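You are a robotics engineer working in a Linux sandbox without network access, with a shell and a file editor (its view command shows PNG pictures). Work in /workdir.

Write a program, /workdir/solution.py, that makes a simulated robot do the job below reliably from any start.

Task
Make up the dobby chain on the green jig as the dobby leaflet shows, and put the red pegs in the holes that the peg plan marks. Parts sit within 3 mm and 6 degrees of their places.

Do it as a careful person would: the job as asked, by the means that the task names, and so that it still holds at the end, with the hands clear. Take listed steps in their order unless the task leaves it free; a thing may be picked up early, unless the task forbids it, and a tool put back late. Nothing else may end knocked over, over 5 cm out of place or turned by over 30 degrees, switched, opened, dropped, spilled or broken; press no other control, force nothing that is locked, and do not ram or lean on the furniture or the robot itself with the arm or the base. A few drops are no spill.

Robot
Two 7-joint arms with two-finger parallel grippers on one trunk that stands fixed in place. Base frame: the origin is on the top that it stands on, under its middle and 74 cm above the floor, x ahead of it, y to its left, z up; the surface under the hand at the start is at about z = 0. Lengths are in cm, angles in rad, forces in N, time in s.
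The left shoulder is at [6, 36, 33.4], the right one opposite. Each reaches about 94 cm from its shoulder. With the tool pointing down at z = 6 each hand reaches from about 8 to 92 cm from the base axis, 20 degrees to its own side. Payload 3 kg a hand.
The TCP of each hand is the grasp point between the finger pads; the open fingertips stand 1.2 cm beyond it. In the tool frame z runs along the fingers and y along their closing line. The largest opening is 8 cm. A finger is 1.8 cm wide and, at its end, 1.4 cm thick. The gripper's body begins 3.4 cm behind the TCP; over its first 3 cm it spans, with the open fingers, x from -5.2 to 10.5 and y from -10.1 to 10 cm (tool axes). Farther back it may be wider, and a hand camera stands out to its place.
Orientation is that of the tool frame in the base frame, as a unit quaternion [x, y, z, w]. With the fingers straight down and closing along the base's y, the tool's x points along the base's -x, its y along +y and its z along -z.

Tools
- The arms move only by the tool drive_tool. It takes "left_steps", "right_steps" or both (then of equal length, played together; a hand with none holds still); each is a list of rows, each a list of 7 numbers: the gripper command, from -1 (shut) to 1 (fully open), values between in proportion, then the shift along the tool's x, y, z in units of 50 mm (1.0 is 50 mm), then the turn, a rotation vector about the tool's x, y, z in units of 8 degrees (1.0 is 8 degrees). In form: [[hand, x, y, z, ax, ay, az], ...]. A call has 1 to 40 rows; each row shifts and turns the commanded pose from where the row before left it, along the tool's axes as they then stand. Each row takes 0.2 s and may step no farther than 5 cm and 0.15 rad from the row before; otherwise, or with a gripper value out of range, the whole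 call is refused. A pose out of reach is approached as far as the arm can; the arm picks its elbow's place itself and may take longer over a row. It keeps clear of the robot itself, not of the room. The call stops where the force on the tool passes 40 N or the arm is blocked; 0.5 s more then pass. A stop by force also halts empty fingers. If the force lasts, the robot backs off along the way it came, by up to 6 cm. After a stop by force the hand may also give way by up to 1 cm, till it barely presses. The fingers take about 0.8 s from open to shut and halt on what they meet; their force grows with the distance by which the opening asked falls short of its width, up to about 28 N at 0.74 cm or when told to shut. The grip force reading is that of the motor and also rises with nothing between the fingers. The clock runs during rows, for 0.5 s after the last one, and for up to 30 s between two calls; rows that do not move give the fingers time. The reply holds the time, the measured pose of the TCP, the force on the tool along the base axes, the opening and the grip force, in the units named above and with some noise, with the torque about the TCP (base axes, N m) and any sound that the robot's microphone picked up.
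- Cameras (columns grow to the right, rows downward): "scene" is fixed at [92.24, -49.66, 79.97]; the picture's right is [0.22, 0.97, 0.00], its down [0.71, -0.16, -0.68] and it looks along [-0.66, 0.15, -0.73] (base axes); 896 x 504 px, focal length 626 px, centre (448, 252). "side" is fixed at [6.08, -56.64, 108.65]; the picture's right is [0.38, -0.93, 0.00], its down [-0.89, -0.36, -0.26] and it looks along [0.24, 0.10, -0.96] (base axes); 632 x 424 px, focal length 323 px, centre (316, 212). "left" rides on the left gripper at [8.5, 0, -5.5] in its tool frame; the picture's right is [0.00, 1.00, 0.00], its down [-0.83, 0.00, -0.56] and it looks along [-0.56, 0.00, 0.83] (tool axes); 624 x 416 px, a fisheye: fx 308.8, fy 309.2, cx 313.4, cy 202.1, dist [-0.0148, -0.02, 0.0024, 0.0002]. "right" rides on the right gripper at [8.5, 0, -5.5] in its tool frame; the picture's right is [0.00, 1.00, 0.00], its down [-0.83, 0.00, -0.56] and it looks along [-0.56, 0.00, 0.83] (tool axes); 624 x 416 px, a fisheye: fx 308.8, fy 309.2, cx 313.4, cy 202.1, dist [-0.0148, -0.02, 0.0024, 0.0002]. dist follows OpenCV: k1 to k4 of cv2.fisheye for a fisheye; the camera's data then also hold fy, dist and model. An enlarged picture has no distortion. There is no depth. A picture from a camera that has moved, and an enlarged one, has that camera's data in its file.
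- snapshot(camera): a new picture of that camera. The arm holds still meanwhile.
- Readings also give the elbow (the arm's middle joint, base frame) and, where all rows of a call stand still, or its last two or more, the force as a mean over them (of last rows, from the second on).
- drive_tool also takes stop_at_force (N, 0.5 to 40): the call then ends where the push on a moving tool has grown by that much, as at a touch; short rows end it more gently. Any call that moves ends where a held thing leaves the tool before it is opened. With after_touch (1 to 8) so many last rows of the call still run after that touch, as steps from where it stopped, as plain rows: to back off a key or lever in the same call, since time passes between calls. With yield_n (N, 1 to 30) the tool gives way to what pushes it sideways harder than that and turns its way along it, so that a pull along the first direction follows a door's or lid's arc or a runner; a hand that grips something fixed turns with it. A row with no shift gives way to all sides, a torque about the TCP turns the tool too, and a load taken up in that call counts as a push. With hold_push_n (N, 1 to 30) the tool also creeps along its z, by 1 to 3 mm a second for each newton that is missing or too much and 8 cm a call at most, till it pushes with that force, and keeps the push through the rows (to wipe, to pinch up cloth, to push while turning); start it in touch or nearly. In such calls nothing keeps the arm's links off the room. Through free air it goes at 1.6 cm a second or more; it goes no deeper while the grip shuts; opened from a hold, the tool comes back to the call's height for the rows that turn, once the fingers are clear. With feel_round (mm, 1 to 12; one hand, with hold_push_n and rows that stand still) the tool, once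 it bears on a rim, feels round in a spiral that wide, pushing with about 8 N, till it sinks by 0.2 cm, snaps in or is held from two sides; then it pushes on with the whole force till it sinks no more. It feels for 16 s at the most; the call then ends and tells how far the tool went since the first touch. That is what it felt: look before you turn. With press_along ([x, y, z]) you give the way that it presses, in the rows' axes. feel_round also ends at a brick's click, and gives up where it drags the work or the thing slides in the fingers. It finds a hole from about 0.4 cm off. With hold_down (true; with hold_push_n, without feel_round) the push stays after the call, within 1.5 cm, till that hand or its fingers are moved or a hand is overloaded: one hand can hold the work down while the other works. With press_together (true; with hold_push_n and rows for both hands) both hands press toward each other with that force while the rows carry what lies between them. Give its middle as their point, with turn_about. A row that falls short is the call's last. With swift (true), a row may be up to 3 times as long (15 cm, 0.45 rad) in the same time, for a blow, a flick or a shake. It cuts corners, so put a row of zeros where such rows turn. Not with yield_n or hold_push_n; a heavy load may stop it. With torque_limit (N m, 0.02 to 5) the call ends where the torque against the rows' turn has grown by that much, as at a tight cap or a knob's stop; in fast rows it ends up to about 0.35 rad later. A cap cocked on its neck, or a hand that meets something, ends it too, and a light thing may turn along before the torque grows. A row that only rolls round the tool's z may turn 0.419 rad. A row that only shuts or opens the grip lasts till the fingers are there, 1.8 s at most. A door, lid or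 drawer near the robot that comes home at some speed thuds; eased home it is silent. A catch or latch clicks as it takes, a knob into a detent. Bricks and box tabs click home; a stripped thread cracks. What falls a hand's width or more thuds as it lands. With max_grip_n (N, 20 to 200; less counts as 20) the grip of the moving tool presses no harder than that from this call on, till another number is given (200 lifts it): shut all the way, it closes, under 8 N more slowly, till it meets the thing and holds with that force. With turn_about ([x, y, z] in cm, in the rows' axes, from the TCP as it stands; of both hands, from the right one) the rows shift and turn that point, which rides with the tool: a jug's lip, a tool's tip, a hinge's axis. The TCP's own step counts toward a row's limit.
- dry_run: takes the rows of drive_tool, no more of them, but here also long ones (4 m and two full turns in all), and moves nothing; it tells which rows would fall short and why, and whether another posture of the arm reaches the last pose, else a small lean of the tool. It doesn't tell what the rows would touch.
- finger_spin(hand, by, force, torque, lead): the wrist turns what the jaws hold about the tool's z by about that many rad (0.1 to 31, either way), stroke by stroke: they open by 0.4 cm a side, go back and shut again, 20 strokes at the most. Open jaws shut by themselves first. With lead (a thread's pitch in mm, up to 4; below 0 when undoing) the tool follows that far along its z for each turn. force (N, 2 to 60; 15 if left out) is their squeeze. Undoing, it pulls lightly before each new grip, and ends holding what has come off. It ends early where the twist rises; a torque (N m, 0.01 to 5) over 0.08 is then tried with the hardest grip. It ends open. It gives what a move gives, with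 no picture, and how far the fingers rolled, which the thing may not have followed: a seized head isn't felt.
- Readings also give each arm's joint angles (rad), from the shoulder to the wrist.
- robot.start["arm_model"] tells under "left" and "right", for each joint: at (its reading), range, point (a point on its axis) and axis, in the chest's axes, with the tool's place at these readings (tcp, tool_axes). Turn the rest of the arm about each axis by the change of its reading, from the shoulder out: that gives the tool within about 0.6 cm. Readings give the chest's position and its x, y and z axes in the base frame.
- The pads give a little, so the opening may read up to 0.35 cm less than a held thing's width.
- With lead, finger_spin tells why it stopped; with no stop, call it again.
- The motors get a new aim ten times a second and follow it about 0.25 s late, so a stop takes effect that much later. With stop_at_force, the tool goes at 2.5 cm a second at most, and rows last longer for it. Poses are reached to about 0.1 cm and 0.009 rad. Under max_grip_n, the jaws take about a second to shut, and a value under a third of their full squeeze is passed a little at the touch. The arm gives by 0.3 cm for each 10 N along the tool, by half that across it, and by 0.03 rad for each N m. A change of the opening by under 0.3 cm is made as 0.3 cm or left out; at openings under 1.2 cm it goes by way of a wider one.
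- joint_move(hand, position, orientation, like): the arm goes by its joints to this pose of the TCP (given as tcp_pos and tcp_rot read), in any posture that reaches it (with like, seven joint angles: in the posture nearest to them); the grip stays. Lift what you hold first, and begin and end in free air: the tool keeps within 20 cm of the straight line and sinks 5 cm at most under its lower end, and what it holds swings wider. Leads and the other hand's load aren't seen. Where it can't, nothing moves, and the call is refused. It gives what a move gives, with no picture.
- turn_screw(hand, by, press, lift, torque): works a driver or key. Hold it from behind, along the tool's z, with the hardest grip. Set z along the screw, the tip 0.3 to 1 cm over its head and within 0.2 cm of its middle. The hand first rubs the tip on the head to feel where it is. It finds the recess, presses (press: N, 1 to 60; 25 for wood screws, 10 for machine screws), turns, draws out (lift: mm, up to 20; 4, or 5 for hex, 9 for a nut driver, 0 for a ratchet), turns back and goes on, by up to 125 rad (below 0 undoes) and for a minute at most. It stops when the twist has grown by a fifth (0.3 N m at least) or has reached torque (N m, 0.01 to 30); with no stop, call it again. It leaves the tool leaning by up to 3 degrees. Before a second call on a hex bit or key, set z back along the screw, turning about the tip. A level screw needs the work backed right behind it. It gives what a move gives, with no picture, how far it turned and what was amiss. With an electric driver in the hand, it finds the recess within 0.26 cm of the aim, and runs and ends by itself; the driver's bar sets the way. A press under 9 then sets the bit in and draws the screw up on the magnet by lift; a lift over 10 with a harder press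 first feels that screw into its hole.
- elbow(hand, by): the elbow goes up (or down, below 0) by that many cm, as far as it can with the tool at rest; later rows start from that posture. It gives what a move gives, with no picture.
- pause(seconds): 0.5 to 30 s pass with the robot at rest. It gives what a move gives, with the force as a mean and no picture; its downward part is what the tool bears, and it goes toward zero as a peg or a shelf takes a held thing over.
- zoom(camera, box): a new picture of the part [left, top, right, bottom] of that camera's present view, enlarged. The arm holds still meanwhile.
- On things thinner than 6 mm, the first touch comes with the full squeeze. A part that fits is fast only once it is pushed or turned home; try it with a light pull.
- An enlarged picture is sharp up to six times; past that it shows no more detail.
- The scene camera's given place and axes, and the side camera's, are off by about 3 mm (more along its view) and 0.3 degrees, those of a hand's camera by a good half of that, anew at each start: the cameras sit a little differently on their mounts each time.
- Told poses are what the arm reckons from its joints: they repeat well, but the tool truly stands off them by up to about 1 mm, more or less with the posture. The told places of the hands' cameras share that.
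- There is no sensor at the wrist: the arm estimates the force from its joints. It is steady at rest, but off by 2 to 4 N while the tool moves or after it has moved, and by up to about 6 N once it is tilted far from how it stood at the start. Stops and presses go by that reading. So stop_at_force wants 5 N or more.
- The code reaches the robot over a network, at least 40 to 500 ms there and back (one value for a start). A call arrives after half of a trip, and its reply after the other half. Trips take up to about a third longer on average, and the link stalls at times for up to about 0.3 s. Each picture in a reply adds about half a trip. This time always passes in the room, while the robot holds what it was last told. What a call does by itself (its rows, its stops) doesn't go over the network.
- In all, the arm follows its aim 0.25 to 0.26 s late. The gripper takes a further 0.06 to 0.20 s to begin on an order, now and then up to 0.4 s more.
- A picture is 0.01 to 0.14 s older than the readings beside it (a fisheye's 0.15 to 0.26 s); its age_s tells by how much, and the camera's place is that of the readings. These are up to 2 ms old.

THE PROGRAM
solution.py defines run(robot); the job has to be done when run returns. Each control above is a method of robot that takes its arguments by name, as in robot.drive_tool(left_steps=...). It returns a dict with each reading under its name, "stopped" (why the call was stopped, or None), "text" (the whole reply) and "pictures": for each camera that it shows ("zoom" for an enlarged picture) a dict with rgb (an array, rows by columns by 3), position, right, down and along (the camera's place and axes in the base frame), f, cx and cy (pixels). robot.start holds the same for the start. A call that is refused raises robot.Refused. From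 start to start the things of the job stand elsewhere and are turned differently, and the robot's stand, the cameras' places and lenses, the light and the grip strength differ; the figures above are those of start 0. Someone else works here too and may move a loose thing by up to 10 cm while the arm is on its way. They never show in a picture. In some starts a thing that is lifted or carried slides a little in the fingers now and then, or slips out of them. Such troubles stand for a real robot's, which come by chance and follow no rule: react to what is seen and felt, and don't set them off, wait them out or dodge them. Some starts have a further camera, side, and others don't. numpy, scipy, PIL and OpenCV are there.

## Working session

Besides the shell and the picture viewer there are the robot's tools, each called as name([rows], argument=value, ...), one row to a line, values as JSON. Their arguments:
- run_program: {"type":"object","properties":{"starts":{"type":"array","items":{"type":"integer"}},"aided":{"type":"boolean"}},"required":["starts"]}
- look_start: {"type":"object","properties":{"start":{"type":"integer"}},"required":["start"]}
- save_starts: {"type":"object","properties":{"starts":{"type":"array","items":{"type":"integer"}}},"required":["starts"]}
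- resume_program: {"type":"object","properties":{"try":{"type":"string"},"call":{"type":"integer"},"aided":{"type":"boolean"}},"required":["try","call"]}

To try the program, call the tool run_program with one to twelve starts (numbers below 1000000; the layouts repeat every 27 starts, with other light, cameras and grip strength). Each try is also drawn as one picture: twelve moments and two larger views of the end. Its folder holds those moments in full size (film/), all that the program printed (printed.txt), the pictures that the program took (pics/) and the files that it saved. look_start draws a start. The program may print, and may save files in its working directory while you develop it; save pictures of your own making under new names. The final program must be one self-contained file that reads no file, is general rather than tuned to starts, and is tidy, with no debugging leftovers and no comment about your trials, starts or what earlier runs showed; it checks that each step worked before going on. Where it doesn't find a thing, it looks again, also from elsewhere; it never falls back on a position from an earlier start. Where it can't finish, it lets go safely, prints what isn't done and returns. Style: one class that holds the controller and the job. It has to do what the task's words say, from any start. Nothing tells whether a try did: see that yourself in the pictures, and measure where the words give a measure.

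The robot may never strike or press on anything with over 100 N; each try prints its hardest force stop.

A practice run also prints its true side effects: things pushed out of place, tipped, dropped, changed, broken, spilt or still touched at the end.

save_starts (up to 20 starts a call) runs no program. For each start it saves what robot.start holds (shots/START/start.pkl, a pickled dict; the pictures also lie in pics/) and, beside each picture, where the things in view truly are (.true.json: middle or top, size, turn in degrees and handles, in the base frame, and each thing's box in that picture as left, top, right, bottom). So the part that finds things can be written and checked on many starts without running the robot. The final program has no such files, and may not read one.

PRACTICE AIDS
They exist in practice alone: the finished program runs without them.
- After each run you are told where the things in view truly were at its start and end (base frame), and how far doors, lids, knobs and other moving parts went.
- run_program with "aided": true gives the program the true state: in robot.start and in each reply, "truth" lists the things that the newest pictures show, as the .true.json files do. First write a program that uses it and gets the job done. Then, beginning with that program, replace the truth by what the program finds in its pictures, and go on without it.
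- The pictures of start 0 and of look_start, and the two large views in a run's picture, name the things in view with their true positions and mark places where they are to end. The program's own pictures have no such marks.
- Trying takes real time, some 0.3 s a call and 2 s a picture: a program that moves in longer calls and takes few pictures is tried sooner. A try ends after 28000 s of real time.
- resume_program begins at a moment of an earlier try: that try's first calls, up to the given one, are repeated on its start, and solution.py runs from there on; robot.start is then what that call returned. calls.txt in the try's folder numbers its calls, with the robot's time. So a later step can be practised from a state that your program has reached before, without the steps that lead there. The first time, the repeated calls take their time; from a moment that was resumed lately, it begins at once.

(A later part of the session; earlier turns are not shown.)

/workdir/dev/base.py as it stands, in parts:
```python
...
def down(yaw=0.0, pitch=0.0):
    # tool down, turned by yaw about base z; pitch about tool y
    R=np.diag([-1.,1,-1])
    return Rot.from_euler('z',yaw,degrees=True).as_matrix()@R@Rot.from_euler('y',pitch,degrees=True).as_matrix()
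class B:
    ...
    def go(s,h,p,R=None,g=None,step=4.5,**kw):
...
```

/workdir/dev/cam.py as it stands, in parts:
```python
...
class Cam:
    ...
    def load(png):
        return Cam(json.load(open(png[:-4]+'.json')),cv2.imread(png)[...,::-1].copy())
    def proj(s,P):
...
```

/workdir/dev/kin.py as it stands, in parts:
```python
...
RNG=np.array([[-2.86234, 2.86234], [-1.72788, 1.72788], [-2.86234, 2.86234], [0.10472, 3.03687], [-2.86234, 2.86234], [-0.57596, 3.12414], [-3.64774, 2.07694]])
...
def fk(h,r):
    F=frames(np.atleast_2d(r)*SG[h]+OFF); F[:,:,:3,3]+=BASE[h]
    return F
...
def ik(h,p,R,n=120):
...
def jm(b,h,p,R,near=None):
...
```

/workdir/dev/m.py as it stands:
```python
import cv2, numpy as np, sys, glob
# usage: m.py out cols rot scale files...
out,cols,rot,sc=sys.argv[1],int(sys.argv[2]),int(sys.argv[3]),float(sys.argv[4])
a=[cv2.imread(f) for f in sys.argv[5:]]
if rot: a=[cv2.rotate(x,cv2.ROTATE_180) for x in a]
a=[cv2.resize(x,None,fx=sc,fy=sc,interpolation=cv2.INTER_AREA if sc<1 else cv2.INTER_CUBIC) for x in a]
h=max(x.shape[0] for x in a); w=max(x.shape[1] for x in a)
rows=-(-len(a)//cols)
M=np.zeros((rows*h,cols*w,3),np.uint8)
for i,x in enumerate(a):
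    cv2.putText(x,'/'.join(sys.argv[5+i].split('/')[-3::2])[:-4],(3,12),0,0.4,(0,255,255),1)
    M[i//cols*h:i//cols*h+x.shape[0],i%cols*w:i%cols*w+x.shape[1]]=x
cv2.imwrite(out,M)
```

run_program(starts=[1], aided=true)

```text
start 1: the program ran to its end; ended at 119 s after 88 calls; force stops 3, the hardest at 40 N; side effects: none; picture: runs/009_start1/film.png
truly, at the start (base frame, cm): dobby lag middle [28.5, 24.2, 0.9], turned 10.0 degrees; dobby lag middle [32.4, 31.6, 0.9], turned 6.0 degrees; dobby lag middle [33.5, 37.2, 0.9], turned 0.0 degrees; dobby lag middle [23.6, 43.2, 0.9], turned -175.0 degrees; brass link middle [19.8, -2.4, 0.6], turned 32.0 degrees; brass link middle [27.0, -37.1, 1.1], turned -58.0 degrees; brass link middle [30.9, -32.5, 1.1], turned -94.0 degrees; brass link middle [31.5, -7.4, 0.6], turned 29.0 degrees; brass link middle [50.9, -24.3, 1.1], turned -41.0 degrees; brass link middle [51.0, -4.8, 1.1], turned 179.0 degrees; dobby peg middle [41.7, -7.8, 0.6], turned -4.0 degrees; dobby peg middle [44.3, 1.0, 1.8], turned -56.0 degrees; dobby peg middle [15.1, 6.9, 1.8], turned 131.0 degrees; dobby peg middle [8.4, -8.8, 1.8], turned 136.0 degrees; dobby peg middle [16.4, -5.6, 1.8], turned 104.0 degrees; dobby peg middle [47.1, 4.7, 1.8], turned -4.0 degrees
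truly, at the end (base frame, cm): dobby lag middle [28.5, 24.2, 0.9], turned 10.0 degrees; dobby lag middle [35.7, 7.1, 2.7], turned -90.0 degrees; dobby lag middle [33.5, 37.2, 0.9], turned 0.0 degrees; dobby lag middle [23.6, 43.2, 0.9], turned -175.0 degrees; brass link middle [19.8, -2.4, 0.6], turned 32.0 degrees; brass link middle [27.0, -37.1, 1.1], turned -58.0 degrees; brass link middle [30.9, -32.5, 1.1], turned -94.0 degrees; brass link middle [31.5, -7.4, 0.6], turned 29.0 degrees; brass link middle [33.4, -2.6, 3.3], turned -90.0 degrees; brass link middle [51.0, -4.8, 1.1], turned 179.0 degrees; dobby peg middle [41.7, -7.8, 0.6], turned -4.0 degrees; dobby peg middle [35.6, 5.7, 4.0], turned -6.0 degrees; dobby peg middle [15.1, 6.9, 1.8], turned 131.0 degrees; dobby peg middle [8.4, -8.8, 1.8], turned 136.0 degrees; dobby peg middle [16.4, -5.6, 1.8], turned 104.0 degrees; dobby peg middle [47.1, 4.7, 1.8], turned -4.0 degrees
41, 60.9]
right joints allow a turn about the tool's z of: [1.92, -5.411]
chest position: [-0.0, 0.02, 33.38]
chest axes: [[1.0, 0.0, 0.0], [0.0, 1.0, 0.0], [0.0, 0.0, 1.0]]
stops so far: 3, the hardest at 40 N
    [0. 0. 0.] [33.58, -2.6, 4.91] [0.001, 1.0, -0.002, -0.002] [0.4, -0.3, 1.1] 1.82 0.1 None 100.9
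right -> [33.5, -2.6, 10] got [33.42, -2.59, 9.97] None [-0.2, 0.3, -1.4] 1.82 101.9
JM right [44.3  1.  10. ] got [ 0.525  0.363  0.23   2.278 -0.161  0.518  0.18 ] [44.3, 1.02, 9.98] None 104.0
right -> [44.3, 1.0, 3.3] got [44.31, 1.05, 3.34] None [-0.8, -0.4, 0.5] 2.21 105.0
    [0 0 0] [44.3, 1.0, 3.38] [-0.342, 0.94, 0.0, -0.002] [-0.7, 0.4, -1.0] 1.15 31.6 None 106.9
right -> [44.3, 1.0, 10] got [44.28, 0.96, 9.93] None [-0.1, 0.6, -1.3] 1.15 107.9
JM right [35.7  5.6 10. ] got [ 0.623  0.325  0.307  2.351 -0.206  0.492 -0.468] [35.71, 5.66, 10.0] None 109.8
right -> [35.7, 5.6, 7.2] got [35.71, 5.53, 7.24] None [-0.7, 0.5, -0.4] 1.15 110.7
right -> [35.7, 5.6, 7.2] got [35.68, 5.62, 7.15] None [-0.6, 0.6, 0.0] 1.15 111.5
    [0.  0.  2.8] [35.72, 5.61, 5.56] [0.708, -0.706, 0.001, 0.002] [-0.2, -0.9, 1.1] 1.15 32.2 stopped in row 10 (right hand): the force on the tool changed by as much as was asked; the commanded pose now lies on the row's line, as far along as the tool got 114.4
    [0 0 0] [35.72, 5.61, 5.56] [0.708, -0.706, 0.001, 0.002] [-0.2, -0.7, 0.9] 1.15 31.9 None 115.6
time: 115.6
left_tcp_pos: [34.98, 44.99, 30.0]
left_tcp_rot: [-0.001, 1.0, -0.001, -0.001]
left_contact_force: [0.8, 0.7, -0.1]
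left_mean force: [0.78, 0.64, -0.13]
left_wrist_torque: [-0.02, 0.06, -0.01]
left_width: 3.04
left_grasp_force: 0.1
left_joint angles: [-0.098, -0.784, -0.201, 2.836, -0.159, 1.086, -0.166]
left_elbow: [-10.6, 36.0, 61.48]
right_tcp_pos: [35.72, 5.61, 5.56]
right_tcp_rot: [0.708, -0.706, 0.001, 0.002]
right_contact_force: [-0.2, -0.7, 0.9]
right_mean force: [-0.26, -0.74, 0.9]
right_wrist_torque: [0.09, -0.17, 0.19]
right_width: 1.15
right_grasp_force: 31.9
right_joint angles: [0.658, 0.44, 0.257, 2.33, -0.279, 0.403, -0.422]
right_elbow: [21.09, -21.69, 58.59]
right joints allow a turn about the tool's z of: [3.316, -3.84]
chest position: [-0.0, 0.02, 33.38]
chest axes: [[1.0, 0.0, 0.0], [0.0, 1.0, 0.0], [0.0, 0.0, 1.0]]
stops so far: 3, the hardest at 40 N
    [0. 0. 0.] [35.72, 5.61, 5.56] [0.708, -0.706, 0.001, 0.002] [0.0, -0.4, 0.5] 1.84 0.2 None 117.5
right -> [35.7, 5.6, 12] got [35.64, 5.56, 11.96] None [-0.1, 0.9, -2.3] 1.84 118.5
```

```bash
cd /workdir; grep -v -E '^(left_|right_|chest|time)' runs/009*/printed.txt | head -70 | cut -c1-330;  python3 dev/m.py dev/v.png 4 1 0.75 $(ls runs/009*/pics/*.png | tail -n +5)
```

```text
JM right [ 40 -50  30] got [-0.084 -0.545 -0.293  2.672 -0.185  1.004 -0.239] [40.08, -49.93, 30.0] None 2.5
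JM left [33  8 15] got [ 0.374 -0.12   0.454  2.763  0.113  0.49   0.724] [32.97, 8.04, 14.98] None 4.4
    [0 0 0] [32.98, 8.03, 14.97] [0.0, 1.0, -0.001, -0.001] [1.2, 0.0, -0.1] 0.0 24.4 None 5.8
    [0 0 0] [32.98, 8.04, 14.97] [0.0, 1.0, -0.001, -0.001] [1.1, 0.0, -0.1] 0.0 24.6 None 6.6
    [0 0 0] [32.98, 8.03, 14.97] [0.0, 1.0, -0.001, -0.001] [1.2, 0.0, -0.2] 0.0 24.2 None 7.5
    [0.02 0.   0.  ] [32.98, 8.03, 14.97] [0.0, 1.0, -0.001, -0.001] [1.1, 0.0, -0.2] 0.0 25.2 None 8.3
    [0.02 0.   0.  ] [32.98, 8.03, 14.97] [0.0, 1.0, -0.001, -0.001] [1.2, 0.0, -0.1] 0.0 24.0 None 9.1
    [0.02 0.   0.  ] [32.98, 8.04, 14.97] [0.0, 1.0, -0.001, -0.001] [1.1, 0.0, -0.1] 0.0 24.6 None 10.0
    [0.02 0.   0.  ] [32.98, 8.03, 14.97] [0.0, 1.0, -0.001, -0.001] [1.2, 0.0, -0.2] 0.0 24.6 None 10.8
    [0.02 0.   0.  ] [32.87, 8.01, 14.95] [0.0, 1.0, -0.001, -0.001] [0.8, 0.2, 0.1] 0.0 24.7 None 11.6
    [0.02 0.   0.  ] [32.87, 8.01, 14.96] [0.0, 1.0, -0.001, -0.001] [0.9, 0.2, 0.1] 0.0 24.0 None 12.5
    [0.  0.1 0. ] [32.88, 8.1, 14.94] [0.0, 1.0, -0.001, -0.001] [0.2, 0.4, 0.3] 0.0 24.7 None 13.3
    [0.  0.1 0. ] [32.93, 8.24, 14.96] [0.0, 1.0, -0.001, -0.001] [0.4, -1.1, -0.1] 0.0 24.3 None 14.2
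    [0.  0.1 0. ] [32.89, 8.33, 14.94] [0.0, 1.0, -0.001, -0.001] [0.8, -0.3, 0.2] 0.0 24.4 None 15.0
    [0. 0. 8.] [32.92, 8.27, 7.03] [0.0, 1.0, 0.0, -0.001] [0.5, 1.5, 0.6] 0.0 24.3 None 16.0
    [0 0 0] [32.91, 8.3, 7.01] [0.0, 1.0, -0.001, -0.001] [0.7, 1.2, 0.3] 0.0 24.8 None 16.9
    [0 0 0] [32.91, 8.3, 7.01] [0.0, 1.0, -0.001, -0.001] [0.7, 1.2, 0.3] 0.0 24.3 None 17.7
    [0 0 0] [32.91, 8.3, 7.01] [0.0, 1.0, -0.001, -0.001] [0.8, 1.2, 0.4] 0.0 24.7 None 18.5
    [0. 0. 7.] [32.82, 8.32, 3.06] [0.0, 1.0, 0.001, -0.002] [1.3, 0.2, -0.8] 0.0 0.0 stopped in row 10 (left hand): the force on the tool passed its limit at 40 N (the readings are from after the stop); the commanded pose is now the measured one 21.0
left joints allow a turn about the tool's z of: [5.411, -2.094]
stops so far: 1, the hardest at 40 N
stopped in row 10 (left hand): the force on the tool passed its limit at 40 N (the readings are from after the stop); the commanded pose is now the measured one
    [0 0 0] [32.82, 8.33, 3.06] [0.0, 1.0, 0.001, -0.002] [1.3, 0.2, -1.3] 0.0 0.2 None 22.2
left -> [33, 8, 10] got [33.02, 8.05, 9.98] None [1.1, -0.4, -0.3] 0.0 23.3
left -> [20, 20, 10] got [23.15, 17.06, 9.93] None [1.0, 0.2, -0.7] 0.0 26.0
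left -> [20, 20, 3] got [22.99, 17.2, 9.37] None [-0.7, 0.0, -0.3] 0.0 26.8
    [0.  0.  2.8] [23.0, 17.2, 6.57] [0.0, 1.0, 0.001, -0.003] [0.5, -0.2, 0.8] 0.0 0.1 None 30.2
    [0 0 0] [23.0, 17.21, 6.58] [0.0, 1.0, 0.001, -0.002] [0.5, -0.1, 0.8] 0.0 0.1 None 31.5
left -> [20, 20, 10] got [22.4, 17.74, 7.32] None [0.4, 0.0, -1.4] 0.0 32.6
left -> [28.5, 24.2, 10] got [23.2, 18.29, 7.53] None [-0.1, 0.1, -0.3] 3.61 33.9
left -> [28.5, 24.2, 2.0] got [26.7, 22.15, 3.85] stopped in row 3 (left hand): the force on the tool passed its limit at 40 N (the readings are from after the stop); the commanded pose is now the measured one [-0.3, -0.2, -0.5] 3.61 35.2
    [0 0 0] [26.69, 22.14, 3.84] [-0.008, 1.0, 0.0, -0.003] [-0.5, -0.4, -0.5] 0.0 25.2 None 37.3
left joints allow a turn about the tool's z of: [3.316, -2.443]
stops so far: 2, the hardest at 40 N
left -> [28.5, 24.2, 9] got [28.49, 24.28, 8.92] None [0.1, -0.6, -1.0] 0.0 38.3
JM left [31.3  7.   9. ] got [ 0.136  0.112  0.663  2.766 -0.229  0.297 -0.553] [31.3, 7.03, 8.97] None 41.6
left -> [31.3, 7, 5.5] got [31.27, 6.93, 5.53] None [0.6, 0.6, 0.0] 0.0 42.6
left -> [31.3, 7, 5.5] got [31.35, 7.06, 5.55] None [-0.2, 0.8, 0.0] 0.0 43.5
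    [0.  0.  2.8] [31.31, 7.07, 3.07] [0.705, 0.709, -0.001, -0.001] [1.0, 0.0, 0.4] 0.62 0.0 stopped in row 14 (left hand): the force on the tool passed its limit at 40 N (the readings are from after the stop); the commanded pose is now the measured one 47.0
    [0 0 0] [31.34, 7.06, 3.04] [0.706, 0.708, -0.001, -0.001] [1.1, -0.8, -0.1] 0.0 0.0 None 48.3
left joints allow a turn about the tool's z of: [3.84, -3.665]
stops so far: 3, the hardest at 40 N
    [0. 0. 0.] [31.34, 7.06, 3.05] [0.705, 0.709, -0.001, -0.001] [0.2, 0.4, -1.3] 3.1 0.0 None 50.1
left -> [31.3, 7, 9] got [31.28, 6.98, 8.96] None [0.3, 0.5, -2.1] 3.1 51.1
left -> [32.4, 31.6, 10] got [32.45, 31.65, 10.02] None [0.9, -0.3, -1.2] 3.61 54.4
left -> [32.4, 31.6, 2.0] got [32.4, 31.53, 1.96] None [0.4, 1.2, 0.4] 3.61 55.7
    [0 0 0] [32.41, 31.57, 2.0] [-0.051, 0.999, -0.001, -0.001] [0.4, 0.1, 0.1] 2.53 31.8 None 57.8
left -> [32.4, 31.6, 9] got [32.37, 31.58, 9.05] None [0.7, 0.1, -1.1] 2.53 59.1
JM left [35.7  7.   9. ] got [ 0.044  0.19   0.66   2.665 -0.349  0.344 -0.541] [35.65, 7.02, 8.98] None 62.0
left -> [35.85, 7.15, 5.5] got [35.9, 7.08, 5.56] None [0.0, 1.0, -0.1] 2.53 62.8
left -> [35.85, 7.15, 5.5] got [35.85, 7.22, 5.44] None [0.8, 1.6, -0.8] 2.53 63.6
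    [0.  0.  2.8] [35.79, 7.07, 4.16] [0.707, 0.707, 0.002, -0.002] [0.2, 0.4, 0.6] 2.53 32.2 stopped in row 9 (left hand): the force on the tool changed by as much as was asked; the commanded pose now lies on the row's line, as far along as the tool got 66.1
    [0 0 0] [35.81, 7.08, 4.22] [0.706, 0.708, 0.001, 0.001] [-1.5, -2.7, 2.1] 2.53 31.5 None 67.3
    [0. 0. 0.] [35.8, 7.07, 4.21] [0.706, 0.708, 0.001, 0.001] [0.1, 0.6, 0.7] 3.04 0.1 None 69.4
left -> [35.7, 7, 9] got [35.77, 7.16, 8.96] None [0.8, 0.0, -0.6] 3.04 70.4
JM left [35 45 30] got [-0.099 -0.784 -0.201  2.838 -0.159  1.086 -0.166] [34.94, 45.02, 30.0] None 73.2
right -> [30.9, -32.5, 30] got [30.8, -32.5, 30.01] None [0.4, -0.9, -1.1] 2.35 74.8
JM right [ 37.  -32.5  10. ] got [-1.124 -0.897  1.606  2.869  1.388  0.913 -0.705] [37.03, -32.46, 10.02] None 78.9
right -> [30.9, -32.5, 4] got [30.8, -32.56, 3.96] None [0.8, 0.3, -0.3] 2.35 80.1
JM right [ 50.9 -24.3  10. ] got [-0.262  0.239  0.475  2.513 -0.265  0.428 -0.41 ] [50.89, -24.36, 10.01] None 83.6
right -> [50.9, -24.3, 4] got [50.85, -24.27, 4.01] None [-0.1, 0.0, 0.4] 2.35 84.7
right -> [50.9, -24.3, 2.6] got [51.01, -24.27, 2.62] None [-0.8, 0.8, 0.2] 2.35 85.7
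    [0 0 0] [50.99, -24.28, 2.6] [-0.414, 0.91, 0.0, 0.0] [-0.8, 0.7, -0.1] 1.1 32.2 None 87.7
right -> [50.9, -24.3, 10] got [50.92, -24.26, 10.05] None [-0.3, -0.4, -0.9] 1.1 89.5
JM right [33.5 -2.6  9. ] got [ 0.565  0.187  0.288  2.615 -0.152  0.358  0.993] [33.48, -2.61, 9.03] None 93.2
right -> [33.5, -2.6, 6.5] got [33.5, -2.6, 6.44] None [-0.4, -0.2, -1.3] 1.1 94.0
right -> [33.5, -2.6, 6.5] got [33.53, -2.63, 6.55] None [0.5, 0.3, -1.3] 1.1 94.9
    [0.  0.  2.8] [33.58, -2.6, 4.91] [0.001, 1.0, -0.002, -0.002] [0.4, -0.2, 1.0] 1.1 31.8 stopped in row 11 (right hand): the force on the tool changed by as much as was asked; the commanded pose now lies on the row's line, as far along as the tool got 97.8
    [0 0 0] [33.58, -2.6, 4.91] [0.001, 1.0, -0.002, -0.002] [0.5, -0.3, 1.5] 1.1 32.1 None 99.0
right joints allow a turn about the tool's z of: [1.92, -5.411]
```

View /workdir/dev/v.png

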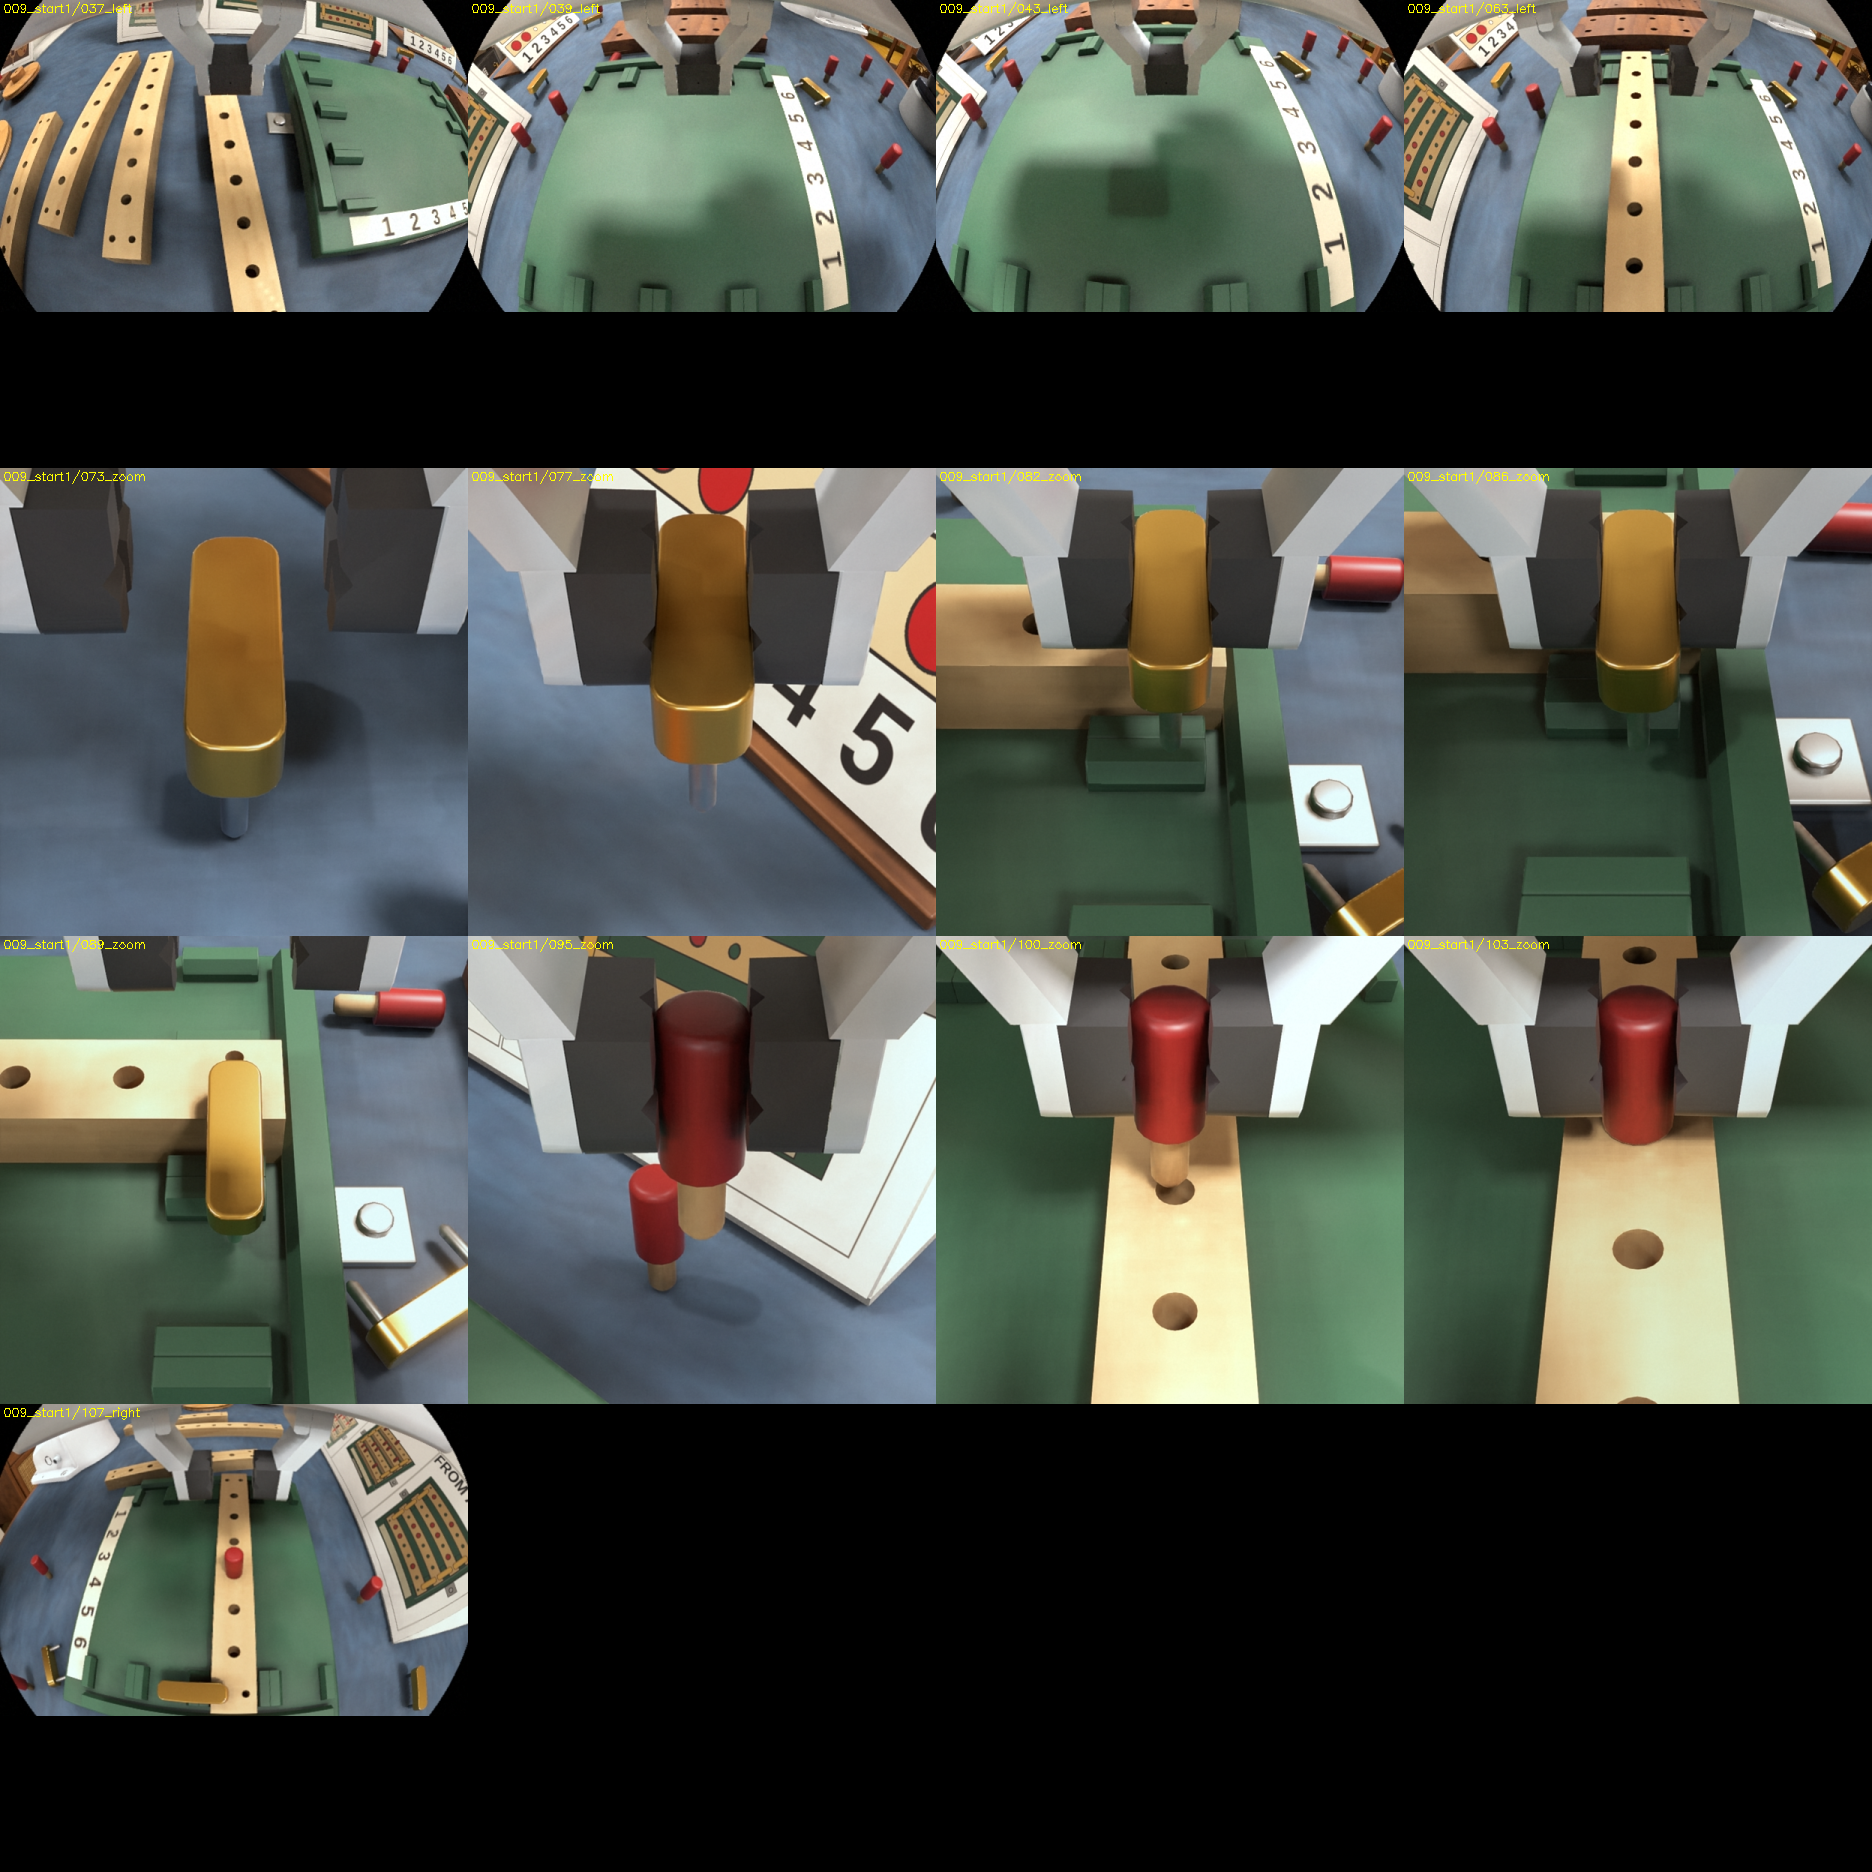

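```bash
cd /workdir; cat > dev/sph.py <<'E'
import sys; sys.path.insert(0,'dev')
from cam import *
from kin import *
import pickle
ARM=np.array([
(0,0,0,3,7.3),(0,0,0,9,6.2),(0,-6,0,4,8.0),(0,-10,0,3,6.5),(0,-7,6,1,4),(0,-7,-6,1,4),(0,-12,5,1,4),(0,-12,-5,1,4),
(1,0,0,-17,5.7),(1,0,-1,-12,5.7),(1,0,-4,-6,5.3),(1,0,-7.5,0,5.7),(1,0,-3,0,5.7),
(2,0,0,3,5.7),(2,0,0,7.5,5.7),(2,0,-6,4,5.3),(2,0,-12,1,5.7),(2,0,-17,0,5.7),
(3,0,0,-10,5.7),(3,2,1,-6,5.5),(3,8.25,6,0,5.5),(3,8.25,2,0,5.5),(3,5,4,-3,5.3),
(4,0,0,2,5.5),(4,0,0,6,5.5),(4,-4,3,4,5.3),(4,-8.25,9.5,0,5.7),(4,-7,6,1,5.5),
(5,0,0,-22,5.7),(5,0,3,-18,5.0),(5,0,7,-14,3.8),(5,0,8.5,-10,3.5),(5,0,9,-6,3.8),(5,0,8,0,5.0),(5,0,5,0,5.0),
(6,0,0,1,4.8),(6,4.5,0,1,5.0),(6,8.8,3.5,0,4.9),(6,8.8,-1,0,4.6)],float)
if __name__=='__main__':
  out=[]
  for s,n in [(4,'side'),(12,'scene'),(22,'scene'),(11,'scene')]:
    st=pickle.load(open(f'shots/{s}/start.pkl','rb')); c=Cam(st['pictures'][n]); im=c.rgb.copy()
    for h in ('left','right'):
        F=fk(h,np.array(st[h+'_joint angles']))[0]
        for l,x,y,z,r in ARM:
            P=F[int(l)]@[x,y,z,1]; uv=c.proj(P[:3]); d=(P[:3]-c.p)@c.R[2]
            if np.isfinite(uv).all(): cv2.circle(im,tuple(np.round(uv).astype(int)),int(r/d*c.f),(255,0,0) if l%2 else (0,0,255),1)
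    out.append(cv2.copyMakeBorder(im,0,504-im.shape[0],0,896-im.shape[1],0))
  cv2.imwrite('dev/v.png',np.vstack([np.hstack(out[:2]),np.hstack(out[2:])])[...,::-1])
E
python3 dev/sph.py
cat dev/base.py dev/cam.py dev/kin.py > solution.py; cat >> solution.py <<'E'
def run(robot):
    b=B(robot); h='right'; rng=np.random.default_rng(1)
    jm(b,'left',[6,78,35],down(0),np.array([-1.5,-.4,0,2.4,0,1.1,-1.5]))
    log=[]
    for i in range(22):
        az=rng.uniform(-1.2,1.0); z=rng.uniform(6,10); yaw=rng.uniform(-180,180)
        u=np.array([np.cos(az),np.sin(az),0]); p=np.array([6,-36,z])+u*29
        R=Rot.from_rotvec(np.cross([0,0,1],u)*rng.choice([0,0,0.25])).as_matrix()@down(yaw)
        r=ik(h,p,R,200); r=r[(np.abs(r[:,4])>2.3)&(r[:,1]>0)]
        if not len(r): continue
        m=np.minimum(r-RNG[:,0],RNG[:,1]-r).min(1)
        if m.max()<0.1: continue
        if not jm(b,h,p,R,r[np.argmax(m)]): continue
        rows=b.rows(h,p-u*17,R,-0.5,step=1.0)
        t=robot.dry_run(right_steps=rows)
        print('DRY',{k:v for k,v in t.items() if k not in b.st or k=='text'})
        b.go(h,p-u*17,R,g=-0.5,step=1.0)
        log.append((b.st[h+'_joint angles'],t['text'],b.st['stopped']))
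        b.go(h,p,R)
    pickle.dump(log,open('guard.pkl','wb'))
E
```

```text
(no output)
```

run_program(starts=[11], aided=true)

```text
start 11: the program ran to its end; ended at 141 s after 50 calls; force stops 0; side effects: none; picture: runs/010_start11/film.png
truly, at the start (base frame, cm): dobby lag middle [35.8, -23.7, 0.9], turned 5.0 degrees; dobby lag middle [34.1, -18.1, 0.9], turned 2.0 degrees; dobby lag middle [36.9, -12.5, 0.9], turned -2.0 degrees; dobby lag middle [34.2, -6.3, 0.9], turned -177.0 degrees; brass link middle [23.8, -57.2, 1.1], turned -100.0 degrees; brass link middle [45.1, -52.6, 0.6], turned -36.0 degrees; brass link middle [19.9, -56.1, 1.1], turned -97.0 degrees; brass link middle [36.8, -90.9, 1.1], turned -95.0 degrees; brass link middle [12.2, -71.5, 1.1], turned 164.0 degrees; brass link middle [14.5, -80.2, 1.1], turned 102.0 degrees; dobby peg middle [15.0, -49.6, 1.8], turned 158.0 degrees; dobby peg middle [37.1, -57.0, 1.8], turned -93.0 degrees; dobby peg middle [18.8, -31.9, 0.6], turned 87.0 degrees; dobby peg middle [16.7, -59.9, 1.8], turned -165.0 degrees; dobby peg middle [15.6, -65.3, 1.8], turned -179.0 degrees; dobby peg middle [35.8, -70.6, 1.8], turned 171.0 degrees
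truly, at the end (base frame, cm): dobby lag middle [35.8, -23.7, 0.9], turned 5.0 degrees; dobby lag middle [34.1, -18.1, 0.9], turned 2.0 degrees; dobby lag middle [36.9, -12.5, 0.9], turned -2.0 degrees; dobby lag middle [34.2, -6.3, 0.9], turned -177.0 degrees; brass link middle [23.8, -57.2, 1.1], turned -100.0 degrees; brass link middle [45.1, -52.6, 0.6], turned -36.0 degrees; brass link middle [19.9, -56.1, 1.1], turned -97.0 degrees; brass link middle [36.8, -90.9, 1.1], turned -95.0 degrees; brass link middle [12.2, -71.5, 1.1], turned 164.0 degrees; brass link middle [14.5, -80.2, 1.1], turned 102.0 degrees; dobby peg middle [15.0, -49.6, 1.8], turned 158.0 degrees; dobby peg middle [37.1, -57.0, 1.8], turned -93.0 degrees; dobby peg middle [18.8, -24.6, 0.6], turned 41.0 degrees; dobby peg middle [16.7, -59.9, 1.8], turned -165.0 degrees; dobby peg middle [15.6, -65.3, 1.8], turned -179.0 degrees; dobby peg middle [35.8, -70.6, 1.8], turned 171.0 degrees
e)", 'right hand would fall short': "row 10, 11, 12, 13, 14, 15, 16, 17 (row 10: the arm would meet the robot's body; short by 1.0 cm and 0.0 rad; no clear posture reaches the last pose from here)"}
right -> [ 15.924 -42.747   6.028] got [22.65, -47.36, 6.01] None [1.2, 1.7, 0.4] 1.99 107.2
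right -> [ 29.982 -52.305   6.028] got [30.01, -52.29, 6.06] None [0.4, 1.6, 0.8] 1.99 108.3
JM right [ 32.89  -25.141   9.342] got [-0.229  0.29   0.745  2.545  2.649 -0.429 -0.822] [32.9, -25.14, 9.33] None 116.3
DRY {'text': "right hand would fall short: row 10, 11, 12, 13, 14, 15, 16, 17, 18 (row 10: the arm would meet the robot's body; short by 0.9 cm and 0.0 rad; no clear posture reaches the last pose from here)", 'right hand would fall short': "row 10, 11, 12, 13, 14, 15, 16, 17, 18 (row 10: the arm would meet the robot's body; short by 0.9 cm and 0.0 rad; no clear posture reaches the last pose from here)"}
right -> [ 17.127 -31.507   9.342] got [25.09, -28.23, 9.33] None [1.4, 0.7, 0.5] 1.99 119.4
right -> [ 32.89  -25.141   9.342] got [32.9, -25.11, 9.3] None [1.1, 0.1, 1.1] 1.99 120.6
JM right [ 34.384 -30.053   9.22 ] got [ 0.794  0.284 -0.717  2.546 -2.663 -0.419 -0.12 ] [34.36, -30.02, 9.21] None 128.6
DRY {'text': "right hand would fall short: row 11, 12, 13, 14, 15, 16, 17 (row 11: the arm would meet the robot's body; short by 0.6 cm and 0.0 rad; no clear posture reaches the last pose from here)", 'right hand would fall short': "row 11, 12, 13, 14, 15, 16, 17 (row 11: the arm would meet the robot's body; short by 0.6 cm and 0.0 rad; no clear posture reaches the last pose from here)"}
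right -> [ 17.745 -33.539   9.22 ] got [24.26, -32.18, 9.18] None [1.1, 1.2, 0.3] 1.99 131.9
right -> [ 34.384 -30.053   9.22 ] got [34.25, -29.95, 9.2] None [0.5, 2.3, 1.2] 1.99 133.3
JM right [ 34.864 -33.194   6.098] got [ 0.536  0.36  -0.593  2.55  -2.529 -0.349  1.44 ] [34.84, -33.25, 6.07] None 136.6
DRY {'text': "right hand would fall short: row 11, 12, 13, 14, 15, 16, 17 (row 11: the arm would meet the robot's body; short by 0.9 cm and 0.0 rad; no clear posture reaches the last pose from here)", 'right hand would fall short': "row 11, 12, 13, 14, 15, 16, 17 (row 11: the arm would meet the robot's body; short by 0.9 cm and 0.0 rad; no clear posture reaches the last pose from here)"}
right -> [ 17.944 -34.839   6.098] got [24.84, -34.14, 6.08] None [1.1, 0.9, -0.3] 1.99 139.8
right -> [ 34.864 -33.194   6.098] got [34.87, -33.24, 6.08] None [-0.8, 0.5, -0.4] 1.99 141.2
```

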